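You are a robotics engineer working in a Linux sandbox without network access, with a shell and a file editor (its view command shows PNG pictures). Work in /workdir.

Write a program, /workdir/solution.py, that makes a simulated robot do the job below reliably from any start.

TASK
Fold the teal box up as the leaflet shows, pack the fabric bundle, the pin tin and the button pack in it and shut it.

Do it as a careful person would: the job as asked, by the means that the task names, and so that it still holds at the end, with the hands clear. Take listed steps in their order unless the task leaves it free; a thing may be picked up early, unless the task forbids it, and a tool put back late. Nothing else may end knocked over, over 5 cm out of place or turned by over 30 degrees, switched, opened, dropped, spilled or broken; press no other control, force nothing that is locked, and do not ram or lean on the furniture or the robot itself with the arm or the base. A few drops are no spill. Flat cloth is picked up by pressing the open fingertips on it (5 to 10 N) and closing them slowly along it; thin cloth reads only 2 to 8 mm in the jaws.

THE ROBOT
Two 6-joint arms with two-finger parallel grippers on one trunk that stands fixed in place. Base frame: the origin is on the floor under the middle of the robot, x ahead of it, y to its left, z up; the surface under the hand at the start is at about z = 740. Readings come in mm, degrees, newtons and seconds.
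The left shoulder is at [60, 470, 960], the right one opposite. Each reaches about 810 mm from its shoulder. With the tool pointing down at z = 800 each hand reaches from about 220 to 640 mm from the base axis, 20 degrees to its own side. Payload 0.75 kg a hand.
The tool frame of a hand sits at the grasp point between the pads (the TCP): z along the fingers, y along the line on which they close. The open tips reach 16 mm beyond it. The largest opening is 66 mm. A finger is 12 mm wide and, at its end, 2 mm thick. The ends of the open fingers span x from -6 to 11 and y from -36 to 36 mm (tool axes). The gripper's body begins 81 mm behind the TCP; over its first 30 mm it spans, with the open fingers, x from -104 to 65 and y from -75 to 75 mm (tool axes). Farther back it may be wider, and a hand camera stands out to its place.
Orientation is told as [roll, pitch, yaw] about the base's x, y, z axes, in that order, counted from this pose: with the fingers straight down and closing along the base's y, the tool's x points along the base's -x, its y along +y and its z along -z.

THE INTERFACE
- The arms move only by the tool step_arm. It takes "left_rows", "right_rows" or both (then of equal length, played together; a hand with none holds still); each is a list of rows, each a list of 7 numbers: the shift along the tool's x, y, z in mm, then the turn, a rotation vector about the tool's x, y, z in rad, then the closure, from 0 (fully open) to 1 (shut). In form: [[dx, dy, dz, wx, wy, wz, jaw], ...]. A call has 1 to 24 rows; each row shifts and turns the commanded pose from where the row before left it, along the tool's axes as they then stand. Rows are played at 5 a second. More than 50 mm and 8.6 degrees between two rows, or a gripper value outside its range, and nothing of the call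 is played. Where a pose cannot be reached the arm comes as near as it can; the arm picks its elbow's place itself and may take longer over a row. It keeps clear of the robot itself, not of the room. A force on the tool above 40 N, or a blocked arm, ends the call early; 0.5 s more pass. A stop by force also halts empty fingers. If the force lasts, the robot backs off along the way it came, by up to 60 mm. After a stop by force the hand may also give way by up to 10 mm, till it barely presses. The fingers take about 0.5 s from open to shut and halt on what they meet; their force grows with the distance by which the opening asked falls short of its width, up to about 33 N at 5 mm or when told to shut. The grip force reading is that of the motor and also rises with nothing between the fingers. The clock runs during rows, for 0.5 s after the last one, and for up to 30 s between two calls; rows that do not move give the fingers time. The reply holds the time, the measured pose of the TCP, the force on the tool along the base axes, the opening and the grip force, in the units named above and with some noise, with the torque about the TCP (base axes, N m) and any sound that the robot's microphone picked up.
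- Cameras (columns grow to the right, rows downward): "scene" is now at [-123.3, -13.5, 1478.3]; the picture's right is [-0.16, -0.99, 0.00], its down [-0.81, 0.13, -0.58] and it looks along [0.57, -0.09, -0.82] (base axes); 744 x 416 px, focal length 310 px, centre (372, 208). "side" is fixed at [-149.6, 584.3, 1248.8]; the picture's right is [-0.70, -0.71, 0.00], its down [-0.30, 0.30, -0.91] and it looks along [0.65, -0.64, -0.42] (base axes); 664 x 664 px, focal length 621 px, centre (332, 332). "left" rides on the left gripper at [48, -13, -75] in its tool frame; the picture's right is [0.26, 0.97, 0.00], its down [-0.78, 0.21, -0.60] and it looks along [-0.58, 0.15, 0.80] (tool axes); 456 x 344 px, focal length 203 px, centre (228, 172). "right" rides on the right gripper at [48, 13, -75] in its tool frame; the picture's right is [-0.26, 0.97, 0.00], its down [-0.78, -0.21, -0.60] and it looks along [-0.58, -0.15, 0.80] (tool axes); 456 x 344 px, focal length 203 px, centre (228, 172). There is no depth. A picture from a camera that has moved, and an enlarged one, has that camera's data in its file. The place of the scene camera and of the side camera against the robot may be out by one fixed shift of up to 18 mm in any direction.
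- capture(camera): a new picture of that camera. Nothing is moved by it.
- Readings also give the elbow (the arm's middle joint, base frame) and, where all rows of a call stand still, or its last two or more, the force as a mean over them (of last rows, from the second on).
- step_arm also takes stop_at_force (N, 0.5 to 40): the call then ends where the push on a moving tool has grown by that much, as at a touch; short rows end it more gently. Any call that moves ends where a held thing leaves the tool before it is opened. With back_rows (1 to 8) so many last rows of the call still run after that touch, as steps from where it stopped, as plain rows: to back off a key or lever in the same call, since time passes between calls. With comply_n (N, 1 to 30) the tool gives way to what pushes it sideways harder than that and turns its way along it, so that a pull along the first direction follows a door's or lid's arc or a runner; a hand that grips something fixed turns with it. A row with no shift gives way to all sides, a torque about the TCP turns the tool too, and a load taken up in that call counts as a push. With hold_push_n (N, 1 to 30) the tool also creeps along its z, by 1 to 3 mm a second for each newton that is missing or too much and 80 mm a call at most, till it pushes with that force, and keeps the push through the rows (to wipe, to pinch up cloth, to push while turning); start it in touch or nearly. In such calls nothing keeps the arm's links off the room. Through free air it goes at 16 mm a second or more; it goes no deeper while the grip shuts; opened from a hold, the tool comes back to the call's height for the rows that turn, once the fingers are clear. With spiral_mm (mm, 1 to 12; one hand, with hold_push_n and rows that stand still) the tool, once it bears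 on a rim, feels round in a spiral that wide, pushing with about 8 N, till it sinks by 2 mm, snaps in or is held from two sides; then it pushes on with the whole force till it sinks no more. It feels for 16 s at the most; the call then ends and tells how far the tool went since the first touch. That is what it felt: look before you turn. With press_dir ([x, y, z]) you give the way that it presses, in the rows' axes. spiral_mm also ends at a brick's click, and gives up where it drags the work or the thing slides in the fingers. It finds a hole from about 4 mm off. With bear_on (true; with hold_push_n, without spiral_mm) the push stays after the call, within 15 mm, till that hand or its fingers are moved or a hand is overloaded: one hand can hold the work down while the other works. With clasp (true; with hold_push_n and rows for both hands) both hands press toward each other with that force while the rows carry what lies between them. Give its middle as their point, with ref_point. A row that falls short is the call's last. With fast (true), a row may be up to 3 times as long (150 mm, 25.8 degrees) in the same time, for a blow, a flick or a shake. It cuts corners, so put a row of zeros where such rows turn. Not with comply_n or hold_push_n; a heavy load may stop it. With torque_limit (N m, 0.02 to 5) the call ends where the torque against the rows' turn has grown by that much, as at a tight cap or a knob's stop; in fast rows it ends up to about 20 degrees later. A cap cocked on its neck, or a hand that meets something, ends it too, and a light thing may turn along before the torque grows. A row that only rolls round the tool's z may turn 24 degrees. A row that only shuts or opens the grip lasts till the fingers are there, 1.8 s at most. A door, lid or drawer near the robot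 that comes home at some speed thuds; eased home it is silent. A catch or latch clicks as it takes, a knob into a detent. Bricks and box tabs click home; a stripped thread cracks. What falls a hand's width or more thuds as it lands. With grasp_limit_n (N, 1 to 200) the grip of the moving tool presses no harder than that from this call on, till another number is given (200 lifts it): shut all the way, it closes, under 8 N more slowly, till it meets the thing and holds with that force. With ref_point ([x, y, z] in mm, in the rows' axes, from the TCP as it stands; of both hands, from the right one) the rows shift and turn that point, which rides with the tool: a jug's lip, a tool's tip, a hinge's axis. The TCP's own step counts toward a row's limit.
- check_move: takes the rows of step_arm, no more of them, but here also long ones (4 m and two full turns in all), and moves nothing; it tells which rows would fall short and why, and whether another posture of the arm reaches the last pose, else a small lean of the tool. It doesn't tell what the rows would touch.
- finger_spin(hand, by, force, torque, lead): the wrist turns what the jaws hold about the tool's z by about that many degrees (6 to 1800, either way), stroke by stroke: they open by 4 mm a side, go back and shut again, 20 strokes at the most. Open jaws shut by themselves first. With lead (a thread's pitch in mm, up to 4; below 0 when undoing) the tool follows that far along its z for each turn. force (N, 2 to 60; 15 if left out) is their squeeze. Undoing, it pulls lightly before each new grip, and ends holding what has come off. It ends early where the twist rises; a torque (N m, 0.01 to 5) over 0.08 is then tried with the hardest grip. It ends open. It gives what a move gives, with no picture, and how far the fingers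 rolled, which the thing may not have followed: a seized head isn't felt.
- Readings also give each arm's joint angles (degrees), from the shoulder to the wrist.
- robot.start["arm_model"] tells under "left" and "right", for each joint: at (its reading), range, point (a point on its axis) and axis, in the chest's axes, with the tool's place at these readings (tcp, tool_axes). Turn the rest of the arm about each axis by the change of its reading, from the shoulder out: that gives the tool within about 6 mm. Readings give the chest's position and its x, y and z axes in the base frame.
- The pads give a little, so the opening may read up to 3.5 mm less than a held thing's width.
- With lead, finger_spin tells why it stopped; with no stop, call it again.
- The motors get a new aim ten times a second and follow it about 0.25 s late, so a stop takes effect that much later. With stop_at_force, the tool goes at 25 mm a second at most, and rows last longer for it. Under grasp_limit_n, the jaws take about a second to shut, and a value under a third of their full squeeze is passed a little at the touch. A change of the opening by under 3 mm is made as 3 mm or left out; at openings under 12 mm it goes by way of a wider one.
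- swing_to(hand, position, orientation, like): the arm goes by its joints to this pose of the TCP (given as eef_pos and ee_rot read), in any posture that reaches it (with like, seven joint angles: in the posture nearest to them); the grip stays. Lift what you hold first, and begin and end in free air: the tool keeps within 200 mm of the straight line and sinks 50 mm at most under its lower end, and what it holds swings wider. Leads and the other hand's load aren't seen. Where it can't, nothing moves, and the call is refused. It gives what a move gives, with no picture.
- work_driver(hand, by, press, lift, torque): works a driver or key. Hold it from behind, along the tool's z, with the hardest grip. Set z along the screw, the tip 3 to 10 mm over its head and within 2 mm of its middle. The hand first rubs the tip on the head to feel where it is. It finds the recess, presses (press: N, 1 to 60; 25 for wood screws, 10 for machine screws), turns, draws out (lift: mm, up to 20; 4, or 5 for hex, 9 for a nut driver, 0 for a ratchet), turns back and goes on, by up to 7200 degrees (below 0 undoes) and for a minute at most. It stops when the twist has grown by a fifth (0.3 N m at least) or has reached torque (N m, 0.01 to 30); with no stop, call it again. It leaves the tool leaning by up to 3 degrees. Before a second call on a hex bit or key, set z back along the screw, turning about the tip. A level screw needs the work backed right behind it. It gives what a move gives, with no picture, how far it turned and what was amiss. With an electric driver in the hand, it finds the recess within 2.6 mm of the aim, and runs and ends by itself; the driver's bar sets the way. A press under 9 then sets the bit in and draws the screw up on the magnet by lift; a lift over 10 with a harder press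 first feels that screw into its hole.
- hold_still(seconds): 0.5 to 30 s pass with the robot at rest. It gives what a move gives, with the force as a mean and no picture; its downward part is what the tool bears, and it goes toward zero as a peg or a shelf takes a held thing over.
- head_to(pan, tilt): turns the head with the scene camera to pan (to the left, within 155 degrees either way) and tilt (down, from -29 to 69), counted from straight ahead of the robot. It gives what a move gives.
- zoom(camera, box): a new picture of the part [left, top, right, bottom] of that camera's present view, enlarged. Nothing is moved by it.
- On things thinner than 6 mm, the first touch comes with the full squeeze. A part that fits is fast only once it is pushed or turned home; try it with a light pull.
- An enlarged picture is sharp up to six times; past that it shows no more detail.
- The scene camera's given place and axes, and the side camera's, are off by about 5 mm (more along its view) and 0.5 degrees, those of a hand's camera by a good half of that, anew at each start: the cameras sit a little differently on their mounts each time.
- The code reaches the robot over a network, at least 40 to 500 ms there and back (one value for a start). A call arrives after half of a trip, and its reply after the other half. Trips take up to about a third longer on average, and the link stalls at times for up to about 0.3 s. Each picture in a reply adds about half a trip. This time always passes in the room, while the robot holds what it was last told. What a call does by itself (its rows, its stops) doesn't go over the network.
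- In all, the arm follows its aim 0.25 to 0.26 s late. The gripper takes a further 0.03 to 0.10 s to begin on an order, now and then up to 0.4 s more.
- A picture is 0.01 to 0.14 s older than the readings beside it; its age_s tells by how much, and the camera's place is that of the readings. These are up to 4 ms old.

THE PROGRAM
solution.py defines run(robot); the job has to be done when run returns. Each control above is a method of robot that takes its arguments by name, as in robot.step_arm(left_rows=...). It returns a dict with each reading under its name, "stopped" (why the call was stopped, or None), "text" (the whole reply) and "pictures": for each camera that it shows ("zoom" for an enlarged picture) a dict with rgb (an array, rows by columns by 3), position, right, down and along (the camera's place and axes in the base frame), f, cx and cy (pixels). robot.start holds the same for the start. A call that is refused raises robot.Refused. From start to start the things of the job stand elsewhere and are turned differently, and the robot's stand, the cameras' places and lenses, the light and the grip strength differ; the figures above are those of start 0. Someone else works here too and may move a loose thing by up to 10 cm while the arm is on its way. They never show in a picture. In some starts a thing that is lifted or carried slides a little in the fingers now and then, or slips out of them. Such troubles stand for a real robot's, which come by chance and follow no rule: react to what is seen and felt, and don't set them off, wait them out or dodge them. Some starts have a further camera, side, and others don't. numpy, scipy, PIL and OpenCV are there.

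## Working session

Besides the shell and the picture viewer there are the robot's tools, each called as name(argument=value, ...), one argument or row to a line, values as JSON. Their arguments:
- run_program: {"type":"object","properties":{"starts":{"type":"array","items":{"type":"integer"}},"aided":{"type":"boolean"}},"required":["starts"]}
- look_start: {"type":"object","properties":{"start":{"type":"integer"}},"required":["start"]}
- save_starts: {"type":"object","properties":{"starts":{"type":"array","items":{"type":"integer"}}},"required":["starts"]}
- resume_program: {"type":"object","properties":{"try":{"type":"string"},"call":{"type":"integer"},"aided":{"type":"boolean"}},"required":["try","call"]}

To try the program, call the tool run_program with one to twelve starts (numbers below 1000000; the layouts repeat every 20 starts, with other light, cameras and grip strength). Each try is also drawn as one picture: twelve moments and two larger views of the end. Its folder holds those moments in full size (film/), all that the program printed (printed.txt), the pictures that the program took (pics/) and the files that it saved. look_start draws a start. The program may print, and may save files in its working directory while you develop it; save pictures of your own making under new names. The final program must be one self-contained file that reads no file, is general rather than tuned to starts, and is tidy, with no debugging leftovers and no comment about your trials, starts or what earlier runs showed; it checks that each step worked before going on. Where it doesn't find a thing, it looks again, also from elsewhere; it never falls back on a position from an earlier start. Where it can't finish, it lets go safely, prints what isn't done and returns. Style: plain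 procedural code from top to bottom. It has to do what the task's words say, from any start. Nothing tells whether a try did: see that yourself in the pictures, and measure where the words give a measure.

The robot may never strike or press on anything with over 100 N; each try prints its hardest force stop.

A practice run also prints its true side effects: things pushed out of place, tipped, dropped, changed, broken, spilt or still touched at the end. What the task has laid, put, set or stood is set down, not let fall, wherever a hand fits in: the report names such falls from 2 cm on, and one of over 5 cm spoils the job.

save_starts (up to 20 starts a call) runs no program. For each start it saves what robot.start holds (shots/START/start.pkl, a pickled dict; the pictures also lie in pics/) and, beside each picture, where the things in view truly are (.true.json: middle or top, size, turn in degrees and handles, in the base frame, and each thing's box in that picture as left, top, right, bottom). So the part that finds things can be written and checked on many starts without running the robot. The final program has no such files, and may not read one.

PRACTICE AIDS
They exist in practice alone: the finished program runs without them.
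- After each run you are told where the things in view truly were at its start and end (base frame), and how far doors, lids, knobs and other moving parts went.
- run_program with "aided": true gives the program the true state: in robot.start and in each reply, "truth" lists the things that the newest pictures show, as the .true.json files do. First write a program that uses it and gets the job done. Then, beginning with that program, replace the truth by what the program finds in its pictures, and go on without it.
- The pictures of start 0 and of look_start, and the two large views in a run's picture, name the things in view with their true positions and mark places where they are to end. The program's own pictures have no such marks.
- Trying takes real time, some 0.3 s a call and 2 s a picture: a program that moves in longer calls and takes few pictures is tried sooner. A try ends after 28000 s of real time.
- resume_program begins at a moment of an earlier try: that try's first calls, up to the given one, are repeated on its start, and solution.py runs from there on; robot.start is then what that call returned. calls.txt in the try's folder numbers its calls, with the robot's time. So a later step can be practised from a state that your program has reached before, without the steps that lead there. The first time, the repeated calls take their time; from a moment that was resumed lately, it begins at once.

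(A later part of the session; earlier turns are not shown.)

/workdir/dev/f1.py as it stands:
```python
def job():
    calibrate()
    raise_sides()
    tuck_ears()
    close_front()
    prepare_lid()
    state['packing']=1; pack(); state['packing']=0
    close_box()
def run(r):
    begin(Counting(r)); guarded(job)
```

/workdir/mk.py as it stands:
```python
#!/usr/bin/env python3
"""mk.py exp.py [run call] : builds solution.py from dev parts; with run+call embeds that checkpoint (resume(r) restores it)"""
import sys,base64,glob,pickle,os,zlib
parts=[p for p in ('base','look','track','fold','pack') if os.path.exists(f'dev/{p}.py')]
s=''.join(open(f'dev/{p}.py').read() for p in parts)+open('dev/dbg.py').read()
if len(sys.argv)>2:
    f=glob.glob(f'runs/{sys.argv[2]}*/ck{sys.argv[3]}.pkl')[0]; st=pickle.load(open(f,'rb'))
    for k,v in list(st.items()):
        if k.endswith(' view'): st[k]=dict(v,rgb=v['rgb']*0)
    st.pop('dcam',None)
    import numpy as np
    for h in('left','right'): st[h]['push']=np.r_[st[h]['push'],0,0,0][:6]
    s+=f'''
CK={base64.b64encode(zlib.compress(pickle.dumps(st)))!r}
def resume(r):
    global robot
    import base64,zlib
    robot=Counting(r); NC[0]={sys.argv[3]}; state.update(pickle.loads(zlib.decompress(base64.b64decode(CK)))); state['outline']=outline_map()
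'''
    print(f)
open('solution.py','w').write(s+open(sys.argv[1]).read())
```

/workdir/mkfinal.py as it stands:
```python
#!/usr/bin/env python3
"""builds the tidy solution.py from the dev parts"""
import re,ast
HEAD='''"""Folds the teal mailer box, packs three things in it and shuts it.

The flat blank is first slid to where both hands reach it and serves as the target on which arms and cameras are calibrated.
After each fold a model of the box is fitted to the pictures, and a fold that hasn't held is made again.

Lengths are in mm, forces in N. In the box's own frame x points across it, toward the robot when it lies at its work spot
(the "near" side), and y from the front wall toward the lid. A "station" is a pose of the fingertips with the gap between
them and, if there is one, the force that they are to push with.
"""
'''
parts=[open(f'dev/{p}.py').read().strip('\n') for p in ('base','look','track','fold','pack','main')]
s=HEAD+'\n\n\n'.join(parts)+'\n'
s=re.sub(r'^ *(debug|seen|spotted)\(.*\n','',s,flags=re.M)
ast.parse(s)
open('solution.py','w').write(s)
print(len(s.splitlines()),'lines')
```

run_program(
  starts=[70,107,113,114],
  aided=true,
)

```text
start 70: the program ran to its end; ended at 133 s after 93 calls; force stops 0; side effects: none; picture: runs/079_start70/film.png
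truly, at the start (base frame, mm): teal box middle [433.0, -26.0, 741.0], turned 162.0 degrees; fabric bundle middle [372.0, 343.0, 749.0], turned 19.0 degrees; teal box inside top [433.0, -28.0, 743.0], turned 162.0 degrees; pin tin middle [413.0, 245.0, 749.0], turned 135.0 degrees; button pack middle [573.0, 306.0, 749.0], turned -93.0 degrees; teal box right back ear middle [298.0, -100.0, 741.0], turned to 0.0 degrees (shut 90.0, open 0.0); teal box right side middle [331.0, 6.0, 741.0], turned to -0.0 degrees (shut 90.0, open 0.0); teal box back wall middle [400.0, -133.0, 741.0], turned to -0.0 degrees (shut 90.0, open 0.0); teal box right lid wing middle [274.0, -209.0, 741.0], turned to 0.0 degrees (shut 90.0, open 0.0); teal box right front ear middle [365.0, 114.0, 741.0], turned to -0.0 degrees (shut 90.0, open 0.0); teal box inner wall middle [485.0, 136.0, 741.0], turned to -0.0 degrees (shut 90.0, open 0.0); teal box lid middle [367.0, -235.0, 741.0], turned to 0.0 degrees (shut 90.0, open 0.0); teal box front wall middle [467.0, 81.0, 741.0], turned to -0.0 degrees (shut 90.0, open 0.0); teal box wall top middle [476.0, 109.0, 741.0], turned to -0.0 degrees (shut 90.0, open 0.0); teal box left back ear middle [502.0, -165.0, 741.0], turned to 0.0 degrees (shut 90.0, open 0.0); teal box left side middle [536.0, -58.0, 741.0], turned to -0.0 degrees (shut 90.0, open 0.0)
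truly, at the end (base frame, mm): teal box middle [408.0, -29.0, 742.0], turned -165.0 degrees; fabric bundle middle [372.0, 343.0, 749.0], turned 19.0 degrees; teal box inside top [408.0, -31.0, 743.0], turned -165.0 degrees; pin tin middle [413.0, 245.0, 749.0], turned 135.0 degrees; button pack middle [573.0, 306.0, 749.0], turned -93.0 degrees; teal box lid flap middle [488.0, -340.0, 742.0], turned to 0.0 degrees (shut 90.0, open 0.0); folded yellow t-shirt middle [468.0, -653.0, 771.0], turned -89.0 degrees; folded yellow t-shirt middle [466.0, -650.0, 750.0], turned -91.0 degrees; teal box right lid wing middle [370.0, -269.0, 742.0], turned to 0.0 degrees (shut 90.0, open 0.0); teal box lid middle [463.0, -241.0, 741.0], turned to 0.0 degrees (shut 90.0, open 0.0); teal box inner wall middle [365.0, 135.0, 742.0], turned to 0.1 degrees (shut 90.0, open 0.0); teal box wall top middle [372.0, 108.0, 742.0], turned to -0.1 degrees (shut 90.0, open 0.0); teal box right back ear middle [332.0, -164.0, 742.0], turned to 0.0 degrees (shut 90.0, open 0.0); teal box left front ear middle [483.0, 107.0, 742.0], turned to 0.0 degrees (shut 90.0, open 0.0); teal box left lid wing middle [557.0, -220.0, 742.0], turned to 0.0 degrees (shut 90.0, open 0.0); teal box front wall middle [379.0, 80.0, 742.0], turned to -0.0 degrees (shut 90.0, open 0.0)
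truly, parts that move: teal box right back ear turns from 90 (shut) to 0 (open) degrees: 0 at the start, 0 to 0 on the way, 0 at the end; teal box right side turns from 90 (shut) to 0 (open) degrees: -0 at the start, -0 to -0 on the way, 0 at the end; teal box back wall turns from 90 (shut) to 0 (open) degrees: -0 at the start, -0 to -0 on the way, 0 at the end; teal box right lid wing turns from 90 (shut) to 0 (open) degrees: 0 at the start, 0 to 0 on the way, 0 at the end; teal box right front ear turns from 90 (shut) to 0 (open) degrees: -0 at the start, -0 to -0 on the way, 0 at the end; teal box inner wall turns from 90 (shut) to 0 (open) degrees: -0 at the start, -0 to 0.3 on the way, 0.1 at the end; teal box lid turns from 90 (shut) to 0 (open) degrees: 0 at the start, 0 to 0 on the way, 0 at the end; teal box front wall turns from 90 (shut) to 0 (open) degrees: -0 at the start, -0 to -0 on the way, -0 at the end
end 93 box [408, -29, 742] y-165 t0

start 107: the program ran to its end; ended at 121 s after 76 calls; force stops 0; side effects: none; picture: runs/079_start107/film.png
truly, at the start (base frame, mm): teal box middle [336.0, -103.0, 741.0], turned -126.0 degrees; fabric bundle middle [247.0, 299.0, 749.0], turned 159.0 degrees; teal box inside top [337.0, -104.0, 743.0], turned -126.0 degrees; pin tin middle [349.0, 299.0, 749.0], turned 171.0 degrees; button pack middle [464.0, 263.0, 749.0], turned 75.0 degrees; teal box left side middle [399.0, -17.0, 741.0], turned to -0.0 degrees (shut 90.0, open 0.0); teal box left front ear middle [308.0, 50.0, 741.0], turned to -0.0 degrees (shut 90.0, open 0.0); teal box front wall middle [245.0, -37.0, 741.0], turned to -0.0 degrees (shut 90.0, open 0.0); teal box wall top middle [222.0, -20.0, 741.0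], turned to -0.0 degrees (shut 90.0, open 0.0); teal box left back ear middle [489.0, -83.0, 741.0], turned to 0.0 degrees (shut 90.0, open 0.0); teal box back wall middle [426.0, -169.0, 741.0], turned to -0.0 degrees (shut 90.0, open 0.0); teal box inner wall middle [199.0, -3.0, 741.0], turned to -0.0 degrees (shut 90.0, open 0.0); teal box right side middle [272.0, -190.0, 741.0], turned to -0.0 degrees (shut 90.0, open 0.0); teal box right front ear middle [182.0, -123.0, 741.0], turned to -0.0 degrees (shut 90.0, open 0.0); teal box right back ear middle [362.0, -255.0, 741.0], turned to 0.0 degrees (shut 90.0, open 0.0); teal box lid middle [512.0, -233.0, 741.0], turned to 0.0 degrees (shut 90.0, open 0.0)
truly, at the end (base frame, mm): teal box middle [401.0, -24.0, 742.0], turned -162.0 degrees; fabric bundle middle [247.0, 299.0, 749.0], turned 159.0 degrees; teal box inside top [402.0, -26.0, 743.0], turned -162.0 degrees; pin tin middle [349.0, 299.0, 749.0], turned 171.0 degrees; button pack middle [464.0, 263.0, 749.0], turned 75.0 degrees; folded yellow t-shirt middle [318.0, -653.0, 771.0], turned -89.0 degrees; folded yellow t-shirt middle [316.0, -650.0, 750.0], turned -91.0 degrees; teal box lid flap middle [499.0, -330.0, 742.0], turned to 0.0 degrees (shut 90.0, open 0.0); teal box right lid wing middle [377.0, -266.0, 742.0], turned to 0.0 degrees (shut 90.0, open 0.0); teal box lid middle [468.0, -233.0, 741.0], turned to 0.0 degrees (shut 90.0, open 0.0); teal box inner wall middle [349.0, 137.0, 742.0], turned to 0.1 degrees (shut 90.0, open 0.0); teal box wall top middle [358.0, 110.0, 742.0], turned to -0.0 degrees (shut 90.0, open 0.0); teal box left front ear middle [469.0, 116.0, 742.0], turned to 0.0 degrees (shut 90.0, open 0.0); thread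 cone middle [595.0, 615.0, 771.0], turned -90.0 degrees; teal box right back ear middle [333.0, -163.0, 742.0], turned to 0.0 degrees (shut 90.0, open 0.0); teal box front wall middle [367.0, 83.0, 742.0], turned to -0.0 degrees (shut 90.0, open 0.0)
truly, parts that move: teal box left side turns from 90 (shut) to 0 (open) degrees: -0 at the start, -0 to -0 on the way, 0 at the end; teal box left front ear turns from 90 (shut) to 0 (open) degrees: -0 at the start, -0 to -0 on the way, 0 at the end; teal box front wall turns from 90 (shut) to 0 (open) degrees: -0 at the start, -0 to -0 on the way, -0 at the end; teal box wall top turns from 90 (shut) to 0 (open) degrees: -0 at the start, -0.1 to 0.2 on the way, -0 at the end; teal box left back ear turns from 90 (shut) to 0 (open) degrees: 0 at the start, 0 to 0 on the way, 0 at the end; teal box back wall turns from 90 (shut) to 0 (open) degrees: -0 at the start, -0 to -0 on the way, -0 at the end; teal box inner wall turns from 90 (shut) to 0 (open) degrees: -0 at the start, -0 to 0.1 on the way, 0.1 at the end; teal box right side turns from 90 (shut) to 0 (open) degrees: -0 at the start, -0 to -0 on the way, 0 at the end
end 76 box [401, -24, 742] y-162 t0

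start 113: the program ran to its end; ended at 98 s after 68 calls; force stops 0; side effects: none; picture: runs/079_start113/film.png
truly, at the start (base frame, mm): teal box middle [395.0, -23.0, 741.0], turned 175.0 degrees; fabric bundle middle [391.0, 321.0, 749.0], turned -92.0 degrees; teal box inside top [394.0, -24.0, 743.0], turned 175.0 degrees; pin tin middle [488.0, 309.0, 749.0], turned 62.0 degrees; button pack middle [312.0, 246.0, 749.0], turned 36.0 degrees; teal box right side middle [288.0, -13.0, 741.0], turned to -0.0 degrees (shut 90.0, open 0.0); teal box right back ear middle [278.0, -125.0, 741.0], turned to 0.0 degrees (shut 90.0, open 0.0); teal box right front ear middle [298.0, 99.0, 741.0], turned to -0.0 degrees (shut 90.0, open 0.0); teal box back wall middle [385.0, -135.0, 741.0], turned to -0.0 degrees (shut 90.0, open 0.0); teal box front wall middle [405.0, 89.0, 741.0], turned to -0.0 degrees (shut 90.0, open 0.0); teal box wall top middle [407.0, 118.0, 741.0], turned to -0.0 degrees (shut 90.0, open 0.0); teal box inner wall middle [410.0, 146.0, 741.0], turned to -0.0 degrees (shut 90.0, open 0.0); teal box left side middle [501.0, -32.0, 741.0], turned to -0.0 degrees (shut 90.0, open 0.0); teal box right lid wing middle [278.0, -236.0, 741.0], turned to 0.0 degrees (shut 90.0, open 0.0); teal box left back ear middle [491.0, -144.0, 741.0], turned to 0.0 degrees (shut 90.0, open 0.0); teal box left front ear middle [511.0, 80.0, 741.0], turned to -0.0 degrees (shut 90.0, open 0.0)
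truly, at the end (base frame, mm): teal box middle [403.0, -26.0, 742.0], turned -165.0 degrees; fabric bundle middle [391.0, 321.0, 749.0], turned -92.0 degrees; teal box inside top [404.0, -27.0, 743.0], turned -165.0 degrees; pin tin middle [488.0, 309.0, 749.0], turned 62.0 degrees; button pack middle [312.0, 246.0, 749.0], turned 36.0 degrees; folded yellow t-shirt middle [368.0, -653.0, 771.0], turned -89.0 degrees; folded yellow t-shirt middle [366.0, -650.0, 750.0], turned -91.0 degrees; teal box lid flap middle [487.0, -336.0, 742.0], turned to 0.0 degrees (shut 90.0, open 0.0); teal box right lid wing middle [367.0, -266.0, 742.0], turned to 0.0 degrees (shut 90.0, open 0.0); teal box lid middle [460.0, -238.0, 741.0], turned to 0.0 degrees (shut 90.0, open 0.0); teal box inner wall middle [360.0, 138.0, 742.0], turned to 0.1 degrees (shut 90.0, open 0.0); teal box wall top middle [367.0, 111.0, 741.0], turned to -0.0 degrees (shut 90.0, open 0.0); teal box right back ear middle [329.0, -161.0, 742.0], turned to 0.0 degrees (shut 90.0, open 0.0); teal box left front ear middle [478.0, 111.0, 742.0], turned to 0.0 degrees (shut 90.0, open 0.0); teal box left lid wing middle [554.0, -216.0, 742.0], turned to 0.0 degrees (shut 90.0, open 0.0); teal box front wall middle [374.0, 83.0, 742.0], turned to -0.0 degrees (shut 90.0, open 0.0)
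truly, parts that move: teal box right side turns from 90 (shut) to 0 (open) degrees: -0 at the start, -0 to -0 on the way, 0 at the end; teal box right back ear turns from 90 (shut) to 0 (open) degrees: 0 at the start, 0 to 0 on the way, 0 at the end; teal box right front ear turns from 90 (shut) to 0 (open) degrees: -0 at the start, -0 to -0 on the way, 0 at the end; teal box back wall turns from 90 (shut) to 0 (open) degrees: -0 at the start, -0 to -0 on the way, -0 at the end; teal box front wall turns from 90 (shut) to 0 (open) degrees: -0 at the start, -0 to -0 on the way, -0 at the end; teal box wall top turns from 90 (shut) to 0 (open) degrees: -0 at the start, -0 to 0.2 on the way, -0 at the end; teal box inner wall turns from 90 (shut) to 0 (open) degrees: -0 at the start, -0 to 0.1 on the way, 0.1 at the end; teal box left side turns from 90 (shut) to 0 (open) degrees: -0 at the start, -0 to -0 on the way, 0 at the end
end 68 box [403, -26, 742] y-165 t0

start 114: the program ran to its end; ended at 100 s after 69 calls; force stops 0; side effects: none; picture: runs/079_start114/film.png
truly, at the start (base frame, mm): teal box middle [391.0, -64.0, 741.0], turned -154.0 degrees; fabric bundle middle [299.0, 333.0, 749.0], turned 40.0 degrees; teal box inside top [392.0, -65.0, 743.0], turned -154.0 degrees; pin tin middle [445.0, 225.0, 749.0], turned 39.0 degrees; button pack middle [551.0, 262.0, 749.0], turned -17.0 degrees; teal box right side middle [294.0, -111.0, 741.0], turned to -0.0 degrees (shut 90.0, open 0.0); teal box front wall middle [342.0, 37.0, 741.0], turned to -0.0 degrees (shut 90.0, open 0.0); teal box right front ear middle [245.0, -9.0, 741.0], turned to -0.0 degrees (shut 90.0, open 0.0); teal box wall top middle [329.0,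 63.0, 741.0], turned to -0.0 degrees (shut 90.0, open 0.0); teal box back wall middle [440.0, -165.0, 741.0], turned to -0.0 degrees (shut 90.0, open 0.0); teal box left side middle [487.0, -17.0, 741.0], turned to -0.0 degrees (shut 90.0, open 0.0); teal box inner wall middle [317.0, 89.0, 741.0], turned to -0.0 degrees (shut 90.0, open 0.0); teal box right back ear middle [343.0, -211.0, 741.0], turned to 0.0 degrees (shut 90.0, open 0.0); teal box left front ear middle [438.0, 84.0, 741.0], turned to -0.0 degrees (shut 90.0, open 0.0); teal box left back ear middle [536.0, -118.0, 741.0], turned to 0.0 degrees (shut 90.0, open 0.0); teal box lid middle [487.0, -261.0, 741.0], turned to 0.0 degrees (shut 90.0, open 0.0)
truly, at the end (base frame, mm): teal box middle [405.0, -26.0, 742.0], turned -165.0 degrees; fabric bundle middle [299.0, 333.0, 749.0], turned 40.0 degrees; teal box inside top [405.0, -27.0, 743.0], turned -165.0 degrees; pin tin middle [445.0, 225.0, 749.0], turned 39.0 degrees; button pack middle [551.0, 262.0, 749.0], turned -17.0 degrees; folded yellow t-shirt middle [368.0, -653.0, 771.0], turned -89.0 degrees; folded yellow t-shirt middle [366.0, -650.0, 750.0], turned -91.0 degrees; teal box lid flap middle [490.0, -336.0, 742.0], turned to 0.0 degrees (shut 90.0, open 0.0); teal box right lid wing middle [370.0, -266.0, 742.0], turned to 0.0 degrees (shut 90.0, open 0.0); teal box lid middle [463.0, -237.0, 741.0], turned to 0.0 degrees (shut 90.0, open 0.0); teal box inner wall middle [360.0, 138.0, 742.0], turned to 0.1 degrees (shut 90.0, open 0.0); teal box wall top middle [368.0, 111.0, 742.0], turned to -0.0 degrees (shut 90.0, open 0.0); teal box left front ear middle [478.0, 111.0, 742.0], turned to 0.0 degrees (shut 90.0, open 0.0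); teal box right back ear middle [331.0, -162.0, 742.0], turned to 0.0 degrees (shut 90.0, open 0.0); teal box left lid wing middle [557.0, -215.0, 742.0], turned to 0.0 degrees (shut 90.0, open 0.0); teal box front wall middle [375.0, 83.0, 742.0], turned to -0.0 degrees (shut 90.0, open 0.0)
truly, parts that move: teal box right side turns from 90 (shut) to 0 (open) degrees: -0 at the start, -0 to -0 on the way, 0 at the end; teal box front wall turns from 90 (shut) to 0 (open) degrees: -0 at the start, -0 to -0 on the way, -0 at the end; teal box right front ear turns from 90 (shut) to 0 (open) degrees: -0 at the start, -0 to -0 on the way, 0 at the end; teal box wall top turns from 90 (shut) to 0 (open) degrees: -0 at the start, -0 to 0.1 on the way, -0 at the end; teal box back wall turns from 90 (shut) to 0 (open) degrees: -0 at the start, -0 to -0 on the way, 0 at the end; teal box left side turns from 90 (shut) to 0 (open) degrees: -0 at the start, -0 to -0 on the way, 0 at the end; teal box inner wall turns from 90 (shut) to 0 (open) degrees: -0 at the start, -0 to 0.1 on the way, 0.1 at the end; teal box right back ear turns from 90 (shut) to 0 (open) degrees: 0 at the start, 0 to 0 on the way, 0 at the end
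end 69 box [405, -26, 742] y-165 t0
```

```bash
cd /workdir && for s in 70 107 113 114; do echo == $s; cat runs/079_start$s/log.txt | cut -c1-200; done
```

```text
== 70
[5] blank [419.2 -25.9] 161.1 true [433.0, -26.0] 162.0 off 118 miss [1, 2]
[11] drag 4 left 5.1 4 right 4.3 4
[16] resync
[17]   stopped: stopped in row 1 (right hand): the force on the tool changed by as much as was asked; the 
[20] blank [419.4 -25.9] 161.1 true [433.0, -26.0] 162.0 off 118 miss [2, 3]
[25] drag 4 left 1.8 22 right 1.4 28
[32] blank [414.1   1.7] 189.7 true [424.0, -7.0] -170.0 off 28 miss [6, 3]
[34] drag 4 left 1.7 23 right 1.2 17
[41] blank [401.2 -30.7] 193.4 true [418.0, -30.0] -166.0 off 7 miss [3, 3]
[60] blank [405.3 -30.2] 193.2 true [418.0, -30.0] -166.0 off 6 miss [2, 3]
[79] blank [418.3 -28.9] 194.2 true [418.0, -30.0] -166.0 off 14 miss [2, 1]
[81] blank [418.8 -29.4] 194.2 true [418.0, -30.0] -166.0 off 14 miss [2, 1]
[83] drag 4 left 1.6 12 right 1.4 14
[90] blank [408.5 -28.9] 194.8 true [408.0, -29.0] -165.0 off 5 miss [4, 0]
[93] calibrate: at [409 -28] y195 err [ 0.9  0.6 -0.4] t0 ag 0.98  ; 
== 107
[4] blank [ 332.7 -108.4] 233.3 true [336.0, -103.0] -126.0 off 134 miss [1, 4]
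[8] drag 4 left 1.5 31 right 0.5 9
[15] blank [372.2 -61.5] 210.9 true [374.0, -55.0] -149.0 off 56 miss [5, 2]
[17] drag 4 left 1.4 16 right 0.5 12
[24] blank [386.9 -42.3] 202.4 true [388.0, -36.0] -157.0 off 26 miss [3, 4]
[26] drag 4 left 1.3 12 right 0.5 11
[33] blank [399.8 -30.5] 197.4 true [401.0, -24.0] -162.0 off 8 miss [3, 5]
[52] blank [399.1 -24.1] 197.5 true [401.0, -24.0] -162.0 off 9 miss [4, 6]
[71] blank [401.  -24.1] 197.7 true [401.0, -24.0] -162.0 off 9 miss [4, 2]
[73] blank [401.5 -24.2] 197.8 true [401.0, -24.0] -162.0 off 10 miss [4, 2]
[76] calibrate: at [401 -24] y198 err [ 0.  -0.2 -0.2] t0 ag 0.98  ; 
== 113
[4] blank [402.6 -39. ] 174.9 true [395.0, -23.0] 175.0 off 70 miss [3, 5]
[8] drag 4 left 2.8 20 right 1.9 20
[15] blank [395.6 -27.3] 190.5 true [387.0, -11.0] -170.0 off 16 miss [4, 3]
[34] blank [395.6 -24.5] 190.4 true [387.0, -11.0] -170.0 off 16 miss [3, 4]
[53] blank [388.9 -12.2] 190.4 true [387.0, -11.0] -170.0 off 21 miss [3, 5]
[55] blank [389.9 -12.8] 190.5 true [387.0, -11.0] -170.0 off 19 miss [3, 5]
[57] drag 4 left 0.3 16 right 1.8 17
[58] drag 6 left 0.3 17 right 1.8 16
[65] blank [405.8 -27.1] 195.0 true [403.0, -26.0] -165.0 off 2 miss [3, 5]
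[68] calibrate: at [405 -27] y195 err [ 1.8 -1.1 -0. ] t0 ag 0.98  ; 
== 114
[4] blank [401.  -80.2] 206.2 true [391.0, -64.0] -154.0 off 55 miss [3, 4]
[7] drag 4 left -3.9 8 right 0.7 9
[8] drag 6 left -4.0 10 right 0.7 8
[9] drag 8 left -4.0 14 right 0.5 9
[10] drag 10 left -3.9 17 right 0.5 9
[17] blank [403.4 -35.4] 198.1 true [394.0, -20.0] -162.0 off 11 miss [3, 5]
[36] blank [400.1 -27.3] 198.2 true [394.0, -20.0] -162.0 off 11 miss [3, 5]
[55] blank [392.4 -21. ] 197.7 true [394.0, -20.0] -162.0 off 13 miss [3, 3]
[57] blank [392.8 -20.9] 197.8 true [394.0, -20.0] -162.0 off 13 miss [3, 3]
[59] drag 4 left 1.9 13 right 2.0 12
[66] blank [404.  -26.1] 195.3 true [405.0, -26.0] -165.0 off 1 miss [3, 3]
[69] calibrate: at [404 -26] y195 err [-1.5  0.4  0.3] t0 ag 0.98  ; 
```

```bash
cd /workdir && rm -rf bak/dev079 && cp -r dev bak/dev079 && cat dev/track.py && python3 mk.py dev/f1.py && (LID=-2 python3 dev/fake.py | tail -12) && python3 mkfinal.py && (python3 -m pyflakes solution.py 2>&1 | head); grep -n -i -E "debug|truth|open\(|pickle|start [0-9]|trial|seen\(" solution.py | head; awk 'length>160' solution.py | wc -l
```

```text
# ---------------------------------------------------------------- the box as it is being folded

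def mirrored(half):
    return half + [(-x, y) for x, y in reversed(half)]


# name: (panel it hangs on, a point of its crease, the way from the crease into the panel, outline), all on the flat blank
PANELS = {
    "floor": (None, None, None, mirrored([(81.5, -86.6), (81.5, 86.5)])),
    "front": ("floor", (0, -86.6), (0, -1), mirrored([(83, -137.8), (83, -86.6)])),
    "top": ("front", (0, -137.8), (0, -1), mirrored([(78.6, -144.4), (78.6, -137.8)])),
    "inner": ("top", (0, -144.4), (0, -1), mirrored([(75.7, -193), (78.3, -144.4)])),
    "back": ("floor", (0, 86.5), (0, 1), mirrored([(81.5, 86.5), (81.5, 137.4)])),
    "lid": ("back", (0, 137.4), (0, 1), mirrored([(77.2, 137.4), (77.2, 300.8)])),
    "flap": ("lid", (0, 300.8), (0, 1), mirrored([(72.3, 300.8), (60.7, 343.8)])),
}
for sign, where in ((1, "near"), (-1, "far")):
    for name, parent, crease, way, corners in (
            ("side", "floor", (81.5, 0), (1, 0), [(81.5, -84), (132.5, -84), (132.5, 84), (81.5, 84)]),
            ("front ear", where + " side", (0, -83.2), (0, -1), [(85, -84), (85, -143), (120.3, -143), (130.3, -123), (130.3, -84)]),
            ("back ear", where + " side", (0, 83.2), (0, 1), [(85, 84), (130.3, 84), (130.3, 121.4), (120.3, 141.7), (85, 141.7)]),
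            ("wing", "lid", (77.2, 0), (1, 0), [(77.2, 143.6), (91.8, 149), (111.8, 175), (120, 191.6), (120, 277.4), (77.2, 293.8)])):
        PANELS[f"{where} {name}"] = (parent, (sign * crease[0], crease[1]), (sign * way[0], way[1]), [(sign * x, y) for x, y in corners])


def panel_frame(name, angles):
    """Turn and shift that carry points of the flat blank to where the panel is, in the box's frame."""
    parent, crease, way, _ = PANELS[name]
    if parent is None:
        return np.eye(3), np.zeros(3)
    R, shift = panel_frame(parent, angles)
    crease = np.r_[crease, CARD / 2]
    fold = turn(np.radians(angles.get(name, 0.0)) * np.array([way[1], -way[0], 0]))
    return R @ fold, shift + R @ (crease - fold @ crease)


def on_panel(name, angles, point):
    R, shift = panel_frame(name, angles)
    return np.asarray(point, float) @ R.T + shift


def cut_edges():
    """Points along the card's cut edges, each with its outward direction and the number of its panel."""
    points = []
    for number, (_, _, _, corners) in enumerate(PANELS.values()):
        corners = np.array(corners, float)
        for a, b in zip(corners, np.roll(corners, 1, 0)):
            outward = unit([b[1] - a[1], a[0] - b[0]])
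            outward *= np.sign(outward @ (a - corners.mean(0)))
            count = max(1, round(np.linalg.norm(b - a) / EDGE_STEP))
            for s in (np.arange(count) + 0.5) / count:
                p = a + s * (b - a)
                if not any(inside_panel(other, p + 4 * outward) for other in PANELS if joined(other, list(PANELS)[number])):
                    points.append([*p, CARD / 2, *outward, 0, number])
    points = np.array(points)
    return points[:, :3], points[:, 3:6], points[:, 6].astype(int)


def joined(a, b):
    return PANELS[a][0] == b or PANELS[b][0] == a


def inside_panel(name, point):
    return cv2.pointPolygonTest(np.float32(PANELS[name][3]), (float(point[0]), float(point[1])), False) >= 0


def panel_map():
    """The number of the panel at each square millimetre of the flat blank; -1 beside it."""
    numbers = np.full((750, 480), -1, np.int16)
    for number, (_, _, _, corners) in enumerate(PANELS.values()):
        cv2.fillPoly(numbers, [np.round(corners - MAP_CORNER).astype(np.int32)], number)
    return numbers


CREASES = [name for name in PANELS if name != "floor"]
MOST_FOLDED = {"top": 100, "inner": 115}
CHAINS = [{"front": range(0, 95, 9), "top": range(0, 101, 20), "inner": range(0, 111, 22)}, {"back": range(0, 95, 6), "lid": range(0, 95, 6)}]
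EDGE_STEP = 5.0
EDGES = cut_edges()
PANEL_MAP = panel_map()
SLABS = [np.array([(x, y, z) for x, y in corners for z in (CARD / 2, CARD)]) for _, _, _, corners in PANELS.values()]


def balanced(picture):
    """The picture's colours as shares of the table's colour."""
    rgb = cv2.GaussianBlur(picture["rgb"].astype(np.float32), (0, 0), 0.6)
    light = rgb.min(2) > np.percentile(rgb.min(2), 70)
    return rgb / np.median(rgb[light], 0)


def box_evidence(picture):
    """Per pixel: how much it looks like a face of the card (or, below zero, like none), and like a cut edge."""
    rgb = balanced(picture)
    r, g, b = np.moveaxis(rgb, 2, 0)
    grey = rgb.mean(2)
    tint = (np.minimum(g, b) - r) / (grey + 0.08)
    face = np.clip((tint - 0.3) / 0.2, -1, 1)
    robot_part = cv2.morphologyEx(np.uint8((grey < 0.4) & (np.abs(tint) < 0.2)), cv2.MORPH_OPEN, np.ones((7, 7), np.uint8))
    around = (face > 0) | (robot_part > 0) if state["items"] else face > 0
    walled_in = ndimage.binary_fill_holes(ndimage.binary_closing(around, iterations=3)) & (face < 0)
    patches = cv2.morphologyEx(np.uint8(walled_in), cv2.MORPH_OPEN, np.ones((7, 7), np.uint8))
    known = cv2.dilate(robot_part | patches, np.ones((5, 5), np.uint8)) == 0
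    warm = (r - g) / (grey + 0.08)
    edge = np.clip(cv2.morphologyEx(warm, cv2.MORPH_TOPHAT, np.ones((9, 9), np.uint8)) / 0.3 - 0.4, -0.4, 1)
    return np.float32(face * known), np.float32(cv2.GaussianBlur(edge * known, (0, 0), 0.8))


def box_match(picture, evidence, place, angles):
    """How well the box, so placed and folded, explains the picture; in pixels."""
    origin, B = blank_frame(place)
    frames = [panel_frame(name, angles) for name in PANELS]
    turns = np.array([B @ R for R, _ in frames])
    shifts = np.array([origin + B @ shift for _, shift in frames])
    cover = np.zeros(evidence[0].shape, np.uint8)
    for slab, R, shift in zip(SLABS, turns, shifts):
        hull = cv2.convexHull(np.float32(project(picture, slab @ R.T + shift) - 0.5))
        cv2.fillConvexPoly(cover, np.int32(hull * 16), 1, shift=4)
    points, outward, owner = EDGES
    points = np.einsum("nij,nj->ni", turns[owner], points) + shifts[owner]
    sight = picture["at"] - points
    distance = np.linalg.norm(sight, axis=1)
    facing = np.maximum((np.einsum("nij,nj->ni", turns[owner], outward) * sight).sum(1), 0) / distance
    flat, toward = (points - shifts[:, None]) @ turns, sight @ turns
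    share = (CARD / 2 - flat[..., 2]) / np.where(np.abs(toward[..., 2]) < 1e-6, 1e-6, toward[..., 2])
    hit = np.clip(flat[..., :2] + share[..., None] * toward[..., :2] - MAP_CORNER, 0, [479, 749]).astype(int)
    hidden = ((share * distance > 2) & (PANEL_MAP[hit[..., 1], hit[..., 0]] == np.arange(len(PANELS))[:, None])).any(0)
    area = ~hidden * facing * CARD * EDGE_STEP * (picture["f"] / distance) ** 2
    pixels = project(picture, points)[:, ::-1].T - 0.5
    face, edge = (ndimage.map_coordinates(e, pixels, order=1) for e in evidence)
    return cv2.mean(evidence[0], cover)[0] * cv2.countNonZero(cover) + area @ (3 * edge - face), cover


def fit_box(pictures, place, angles, free):
    """The place and the `free` angles that explain the pictures best. The first picture alone fixes the place."""
    evidence = [box_evidence(picture) for picture in pictures]
    count = 3 + len(free)
    start = np.r_[place[:2], np.degrees(place[2]), [angles.get(name, 0.0) for name in free], np.zeros(2 * len(pictures) - 2)]
    known = {}

    def unpack(x):
        return np.r_[x[:2], np.radians(x[2])], {**angles, **dict(zip(free, np.clip(x[3:count], -5, [MOST_FOLDED.get(name, 150) for name in free])))}

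    def match(k, x):
        slip = np.r_[0, 0, x[count:]][2 * k:2 * k + 2]
        key = (k, *x[:count], *slip)
        if key not in known:
            picture = dict(pictures[k], at=pictures[k]["at"] + pictures[k]["axes"][:, :2] @ slip)
            known[key] = box_match(picture, evidence[k], *unpack(x))[0] - 3 * slip @ slip
        return known[key]

    def score(x):
        return sum(match(k, x) for k in range(len(pictures))) - 1.5 * np.abs(x - start)[3:count].sum()

    single = list(np.diag(np.r_[1, 1, 0.4, [1.2] * len(free), np.ones(len(start) - count)]))
    ways = single + [single[2] + single[0] * k for k in (-0.8, 0.8)]
    ways += [single[3 + i] - k * single[3 + j] for i, a in enumerate(free) for j, b in enumerate(free) if PANELS[b][0] == a for k in (1, 1.4)]
    x, best = start, score(start)
    for step in (8, 4, "chains", "sweep", 4, 2, "sweep", 2, 1, 0.5):
        if step in ("chains", "sweep"):
            for grid in CHAINS if step == "chains" else [{name: range(-4, 125, 4)} for name in free]:
                if set(grid) <= set(free):
                    trials = np.tile(x, (1 + np.prod([len(values) for values in grid.values()]), 1))
                    trials[1:, [3 + free.index(name) for name in grid]] = list(itertools.product(*grid.values()))
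                    x = max(trials, key=score)
                    best = score(x)
            continue
        for _ in range(8):
            before = best
            for way in ways:
                for sign in (1, -1):
                    while (trial := score(x + sign * step * way)) > best:
                        x, best = x + sign * step * way, trial
            if best == before:
                break
    place, angles = unpack(x)
    place = fit_box(pictures[:1], place, angles, ())[0] if len(pictures) > 1 else place
    return place, angles, agreement(pictures[0], evidence[0], place, angles)


def agreement(picture, evidence, place, angles):
    """The overlap of the box, so placed and folded, with the card in the picture; from 0 to 1."""
    cover = box_match(picture, evidence, place, angles)[1] > 0
    patches, _ = ndimage.label(evidence[0] > 0)
    card = np.isin(patches, patches[cover & (patches > 0)]) & (ndimage.distance_transform_edt(~cover) < 12)
    return np.sum(cover & card) / max(1, np.sum((cover & (evidence[0] != 0)) | card))


def box_place():
    origin, B = state["box"]
    return np.array([origin[0], origin[1], np.arctan2(B[1, 0], B[0, 0])])


def in_tray(place):
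    return np.abs((place[:2] - state["box"][0][:2]) @ state["box"][1][:2, :2]).max() < 72


def note_box(place):
    """Notes where the box now stands; what lies in it has gone along."""
    before = box_place()
    turned = wrap(place[2] - before[2])
    for name, item in state["items"].items():
        if in_tray(item):
            state["items"][name] = np.r_[place[:2] + rz(turned)[:2, :2] @ (item - before)[:2], item[2] + turned]
    state["box"] = blank_frame(place)


def at_rest(hand):
    return np.linalg.norm(goal(hand)[0] - rest_station(hand)[0]) < 25


def locate(*free, expect={}, expect_place=None):
    """Measures where the box stands and how far the named creases are folded; looks further if it isn't as expected."""
    place = box_place() if expect_place is None else expect_place
    angles = {**state["fold"], **expect}
    middle = blank_frame(place)[0] + blank_frame(place)[1] @ [0, 70, 50]
    for attempt in range(4):
        pictures = [take(name, middle, 330 if attempt else 220) for name in ["scene"] + [hand for hand in HANDS if at_rest(hand)]]
        guess = place
        if attempt > 1:
            around = [place + [dx, dy, a] for dx in (-70, 0, 70) for dy in (-70, 0, 70) for a in (0, -0.4, 0.4)]
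            fits = [fit_box(pictures[:1], start, angles, ()) for start in around]
            guess = max(fits, key=lambda fit: fit[2] - 0.2 * abs(wrap(fit[0][2] - place[2])))[0]
        found_place, found, share = fit_box(pictures, guess, angles, state["loose"] if attempt else free)
        seen(pictures, found_place, found, state["loose"] if attempt else free, share)
        if share > (0.7 if state["items"] and not at_rest("left") else 0.86):
            note_box(found_place)
            state["fold"] = found
            return
    raise Trouble("the box doesn't look as it should")
! repeat_until:1035 lift_edge:1074 n6 apart38 | r q4>42 reach464 plat13 dq1 body87 box999 q=[ 64  37  96 -10  42 146] | l q4>40 reach522 plat164 dq0 body42 box999 q=[ -43   51   73  -33   40 -123]
! lift_edge:1075 park:986 n11 apart50 | l q4>40 reach529 plat164 dq3 body42 box999 q=[ -43   40   71  -27   52 -133] | r q4>42 reach463 plat13 dq3 body87 box999 q=[ 64  25  92  -8  58 143]
! park:987 go_to_rest:560 n15 apart145 | l q4>72 reach513 plat148 dq8 body216 box78 q=[-13  -5 112   0  73  67] | r q4>45 reach417 plat148 dq5 body152 box1 q=[  1  -7 114   0  73 -79]
calls, seconds [203, 547.5999999999997]
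1908 lines
python3.13: No module named pyflakes
858:                    trials = np.tile(x, (1 + np.prod([len(values) for values in grid.values()]), 1))
859:                    trials[1:, [3 + free.index(name) for name in grid]] = list(itertools.product(*grid.values()))
860:                    x = max(trials, key=score)
867:                    while (trial := score(x + sign * step * way)) > best:
868:                        x, best = x + sign * step * way, trial
1662:                    while (trial := score(x + sign * way)) > best:
1663:                        x, best = x + sign * way, trial
0
```

```bash
cd /workdir && sed -i 's/\btrials\b/candidates/g; s/\btrial\b/better/g' dev/track.py dev/pack.py && python3 mkfinal.py && python3 - <<'E'
import ast,re
s=open('solution.py').read(); t=ast.parse(s)
names=[n.name for n in t.body if isinstance(n,(ast.FunctionDef,ast.ClassDef))]+[x.id for n in t.body if isinstance(n,ast.Assign) for x in n.targets if isinstance(x,ast.Name)]
print('unused',[n for n in names if len(re.findall(r'\b'+n+r'\b',s))<2],'dups',{n for n in names if names.count(n)>1})
for f in ast.walk(t):
    if isinstance(f,ast.FunctionDef):
        st={x.id for x in ast.walk(f) if isinstance(x,ast.Name) and isinstance(x.ctx,ast.Store)}|{a.arg for a in f.args.args}
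        ld={x.id for x in ast.walk(f) if isinstance(x,ast.Name) and isinstance(x.ctx,ast.Load)}
        u=st-ld-{'_','robot'}
        if u: print(f.name,u)
E
cp solution.py bak/final080.py
```

```text
1908 lines
unused ['run'] dups set()
```

run_program(
  starts=[80,81,82,83,84,85,86,87,88,89],
)

```text
start 80: the program ran to its end; ended at 1127 s after 563 calls; force stops 0; side effects: none; picture: runs/080_start80/film.png
truly, at the start (base frame, mm): teal box middle [434.0, -246.0, 741.0], turned 174.0 degrees; fabric bundle middle [385.0, 252.0, 749.0], turned -92.0 degrees; teal box inside top [433.0, -248.0, 743.0], turned 174.0 degrees; pin tin middle [672.0, 271.0, 749.0], turned 77.0 degrees; button pack middle [640.0, 170.0, 749.0], turned 54.0 degrees; teal box right front ear middle [339.0, -123.0, 741.0], turned to -0.0 degrees (shut 90.0, open 0.0); teal box wall top middle [448.0, -105.0, 741.0], turned to -0.0 degrees (shut 90.0, open 0.0); teal box front wall middle [445.0, -134.0, 741.0], turned to -0.0 degrees (shut 90.0, open 0.0); teal box inner wall middle [451.0, -77.0, 741.0], turned to -0.0 degrees (shut 90.0, open 0.0); teal box right side middle [327.0, -235.0, 741.0], turned to -0.0 degrees (shut 90.0, open 0.0); teal box left front ear middle [551.0, -145.0, 741.0], turned to -0.0 degrees (shut 90.0, open 0.0); teal box right back ear middle [316.0, -346.0, 741.0], turned to 0.0 degrees (shut 90.0, open 0.0); teal box left side middle [540.0, -257.0, 741.0], turned to -0.0 degrees (shut 90.0, open 0.0); teal box back wall middle [422.0, -358.0, 741.0], turned to -0.0 degrees (shut 90.0, open 0.0); teal box left back ear middle [529.0, -368.0, 741.0], turned to 0.0 degrees (shut 90.0, open 0.0); teal box right lid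 wing middle [315.0, -458.0, 741.0], turned to 0.0 degrees (shut 90.0, open 0.0)
truly, at the end (base frame, mm): teal box middle [390.0, 40.0, 741.0], turned -176.0 degrees; fabric bundle middle [392.0, 10.0, 752.0], turned 5.0 degrees; teal box inside top [390.0, 38.0, 743.0], turned -176.0 degrees; pin tin middle [426.0, 67.0, 752.0], turned 176.0 degrees; button pack middle [358.0, 65.0, 752.0], turned 2.0 degrees; teal box wall top middle [384.0, 123.0, 793.0], turned to 83.9 degrees (shut 90.0, open 0.0); teal box front wall middle [383.0, 126.0, 767.0], turned to 89.5 degrees (shut 90.0, open 0.0); teal box lid flap middle [384.0, 115.0, 777.0], turned to 88.5 degrees (shut 90.0, open 0.0); teal box inner wall middle [384.0, 119.0, 768.0], turned to 95.2 degrees (shut 90.0, open 0.0); teal box left front ear middle [436.0, 127.0, 767.0], turned to 89.6 degrees (shut 90.0, open 0.0); teal box right front ear middle [331.0, 119.0, 767.0], turned to 89.6 degrees (shut 90.0, open 0.0); folded yellow t-shirt middle [468.0, -753.0, 771.0], turned -89.0 degrees; folded yellow t-shirt middle [466.0, -750.0, 750.0], turned -91.0 degrees; teal box lid middle [390.0, 32.0, 795.0], turned to 90.8 degrees (shut 90.0, open 0.0); leaflet middle [735.0, -331.0, 873.0], turned -87.0 degrees; teal box left lid wing middle [467.0, 42.0, 775.0], turned to 89.7 degrees (shut 90.0, open 0.0)
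truly, parts that move: teal box right front ear turns from 90 (shut) to 0 (open) degrees: -0 at the start, -20.7 to 146.6 on the way, 89.6 at the end; teal box wall top turns from 90 (shut) to 0 (open) degrees: -0 at the start, -0 to 96.1 on the way, 83.9 at the end; teal box front wall turns from 90 (shut) to 0 (open) degrees: -0 at the start, -0 to 90.6 on the way, 89.5 at the end; teal box inner wall turns from 90 (shut) to 0 (open) degrees: -0 at the start, -0 to 109.4 on the way, 95.2 at the end; teal box right side turns from 90 (shut) to 0 (open) degrees: -0 at the start, -0 to 143.6 on the way, 88.8 at the end; teal box left front ear turns from 90 (shut) to 0 (open) degrees: -0 at the start, -4.5 to 143.1 on the way, 89.6 at the end; teal box right back ear turns from 90 (shut) to 0 (open) degrees: 0 at the start, -20.6 to 146 on the way, 89.4 at the end; teal box left side turns from 90 (shut) to 0 (open) degrees: -0 at the start, -0 to 136.7 on the way, 88.9 at the end
Done: find the flat box.
Done: fold up the sides.
Done: fold in the ears.
Done: fold and latch the front wall.
Done: fold the back wall, the wings and the flap.
A step failed and is taken up again: the pin tin is no longer under the fingers
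Done: pack the three things.
Done: shut the lid.

start 81: the program ran to its end; ended at 1101 s after 589 calls; force stops 0; side effects: none; picture: runs/080_start81/film.png
truly, at the start (base frame, mm): teal box middle [443.0, -76.0, 741.0], turned -146.0 degrees; fabric bundle middle [369.0, 307.0, 749.0], turned 51.0 degrees; teal box inside top [444.0, -78.0, 743.0], turned -146.0 degrees; pin tin middle [531.0, 231.0, 749.0], turned -153.0 degrees; button pack middle [670.0, 239.0, 749.0], turned -79.0 degrees; teal box right side middle [353.0, -136.0, 741.0], turned to -0.0 degrees (shut 90.0, open 0.0); teal box right front ear middle [291.0, -42.0, 741.0], turned to -0.0 degrees (shut 90.0, open 0.0); teal box front wall middle [380.0, 17.0, 741.0], turned to -0.0 degrees (shut 90.0, open 0.0); teal box inner wall middle [349.0, 65.0, 741.0], turned to -0.0 degrees (shut 90.0, open 0.0); teal box wall top middle [364.0, 41.0, 741.0], turned to -0.0 degrees (shut 90.0, open 0.0); teal box left front ear middle [469.0, 77.0, 741.0], turned to -0.0 degrees (shut 90.0, open 0.0); teal box right back ear middle [415.0, -229.0, 741.0], turned to 0.0 degrees (shut 90.0, open 0.0); teal box back wall middle [505.0, -170.0, 741.0], turned to -0.0 degrees (shut 90.0, open 0.0); teal box left side middle [532.0, -17.0, 741.0], turned to -0.0 degrees (shut 90.0, open 0.0); teal box left back ear middle [594.0, -110.0, 741.0], turned to 0.0 degrees (shut 90.0, open 0.0); teal box right lid wing middle [485.0, -315.0, 741.0], turned to 0.0 degrees (shut 90.0, open 0.0)
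truly, at the end (base frame, mm): teal box middle [400.0, 37.0, 741.0], turned -177.0 degrees; teal box inside top [400.0, 35.0, 743.0], turned -177.0 degrees; pin tin middle [423.0, 63.0, 752.0], turned 148.0 degrees; button pack middle [363.0, 63.0, 752.0], turned 4.0 degrees; folded yellow t-shirt middle [468.0, -653.0, 771.0], turned -89.0 degrees; folded yellow t-shirt middle [466.0, -650.0, 750.0], turned -91.0 degrees; teal box wall top middle [396.0, 120.0, 793.0], turned to 80.3 degrees (shut 90.0, open 0.0); teal box front wall middle [396.0, 123.0, 767.0], turned to 89.5 degrees (shut 90.0, open 0.0); teal box inner wall middle [396.0, 116.0, 768.0], turned to 98.8 degrees (shut 90.0, open 0.0); teal box right front ear middle [343.0, 117.0, 767.0], turned to 89.6 degrees (shut 90.0, open 0.0); teal box lid flap middle [396.0, 112.0, 773.0], turned to 87.6 degrees (shut 90.0, open 0.0); teal box left front ear middle [448.0, 123.0, 767.0], turned to 89.6 degrees (shut 90.0, open 0.0); teal box lid middle [401.0, 30.0, 793.0], turned to 92.0 degrees (shut 90.0, open 0.0); teal box right lid wing middle [325.0, 29.0, 773.0], turned to 94.8 degrees (shut 90.0, open 0.0); teal box right side middle [319.0, 32.0, 767.0], turned to 89.6 degrees (shut 90.0, open 0.0); teal box left lid wing middle [476.0, 37.0, 773.0], turned to 92.9 degrees (shut 90.0, open 0.0)
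truly, parts that move: teal box right side turns from 90 (shut) to 0 (open) degrees: -0 at the start, -0 to 142.9 on the way, 89.6 at the end; teal box right front ear turns from 90 (shut) to 0 (open) degrees: -0 at the start, -18.7 to 147.7 on the way, 89.6 at the end; teal box front wall turns from 90 (shut) to 0 (open) degrees: -0 at the start, -0 to 90.7 on the way, 89.5 at the end; teal box inner wall turns from 90 (shut) to 0 (open) degrees: -0 at the start, -0 to 107.4 on the way, 98.8 at the end; teal box wall top turns from 90 (shut) to 0 (open) degrees: -0 at the start, -0.1 to 96 on the way, 80.3 at the end; teal box left front ear turns from 90 (shut) to 0 (open) degrees: -0 at the start, -7.3 to 143.5 on the way, 89.6 at the end; teal box right back ear turns from 90 (shut) to 0 (open) degrees: 0 at the start, -18.7 to 143.4 on the way, 89.4 at the end; teal box back wall turns from 90 (shut) to 0 (open) degrees: -0 at the start, -2.1 to 90.5 on the way, 87.5 at the end
Done: find the flat box.
Done: fold up the sides.
Done: fold in the ears.
Done: fold and latch the front wall.
Done: fold the back wall, the wings and the flap.
Done: pack the three things.
Done: shut the lid.

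start 82: the program ran to its end; ended at 1104 s after 544 calls; force stops 0; side effects: none; picture: runs/080_start82/film.png
truly, at the start (base frame, mm): teal box middle [459.0, -90.0, 741.0], turned -150.0 degrees; fabric bundle middle [353.0, 280.0, 749.0], turned 127.0 degrees; teal box inside top [459.0, -91.0, 743.0], turned -150.0 degrees; pin tin middle [455.0, 275.0, 749.0], turned -37.0 degrees; button pack middle [601.0, 262.0, 749.0], turned -54.0 degrees; teal box right front ear middle [310.0, -46.0, 741.0], turned to -0.0 degrees (shut 90.0, open 0.0); teal box right side middle [366.0, -143.0, 741.0], turned to -0.0 degrees (shut 90.0, open 0.0); teal box front wall middle [403.0, 8.0, 741.0], turned to -0.0 degrees (shut 90.0, open 0.0); teal box wall top middle [388.0, 33.0, 741.0], turned to -0.0 degrees (shut 90.0, open 0.0); teal box inner wall middle [374.0, 57.0, 741.0], turned to -0.0 degrees (shut 90.0, open 0.0); teal box right back ear middle [422.0, -240.0, 741.0], turned to 0.0 degrees (shut 90.0, open 0.0); teal box left front ear middle [495.0, 61.0, 741.0], turned to -0.0 degrees (shut 90.0, open 0.0); teal box back wall middle [515.0, -187.0, 741.0], turned to -0.0 degrees (shut 90.0, open 0.0); teal box left side middle [552.0, -36.0, 741.0], turned to -0.0 degrees (shut 90.0, open 0.0); teal box left back ear middle [607.0, -133.0, 741.0], turned to 0.0 degrees (shut 90.0, open 0.0); teal box right lid wing middle [486.0, -331.0, 741.0], turned to 0.0 degrees (shut 90.0, open 0.0)
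truly, at the end (base frame, mm): teal box middle [396.0, 33.0, 741.0], turned -177.0 degrees; fabric bundle middle [398.0, 2.0, 752.0], turned -178.0 degrees; teal box inside top [396.0, 31.0, 743.0], turned -177.0 degrees; pin tin middle [421.0, 64.0, 752.0], turned -97.0 degrees; button pack middle [357.0, 60.0, 752.0], turned 3.0 degrees; folded yellow t-shirt middle [468.0, -653.0, 771.0], turned -89.0 degrees; folded yellow t-shirt middle [466.0, -650.0, 750.0], turned -91.0 degrees; teal box wall top middle [392.0, 116.0, 793.0], turned to 85.2 degrees (shut 90.0, open 0.0); teal box front wall middle [392.0, 120.0, 767.0], turned to 89.5 degrees (shut 90.0, open 0.0); teal box inner wall middle [392.0, 113.0, 768.0], turned to 94.0 degrees (shut 90.0, open 0.0); teal box right front ear middle [340.0, 114.0, 767.0], turned to 89.6 degrees (shut 90.0, open 0.0); teal box lid flap middle [393.0, 108.0, 771.0], turned to 87.1 degrees (shut 90.0, open 0.0); teal box left front ear middle [445.0, 119.0, 767.0], turned to 89.6 degrees (shut 90.0, open 0.0); teal box lid middle [397.0, 26.0, 792.0], turned to 92.6 degrees (shut 90.0, open 0.0); teal box right side middle [315.0, 29.0, 767.0], turned to 89.6 degrees (shut 90.0, open 0.0); teal box right lid wing middle [319.0, 25.0, 772.0], turned to 89.6 degrees (shut 90.0, open 0.0)
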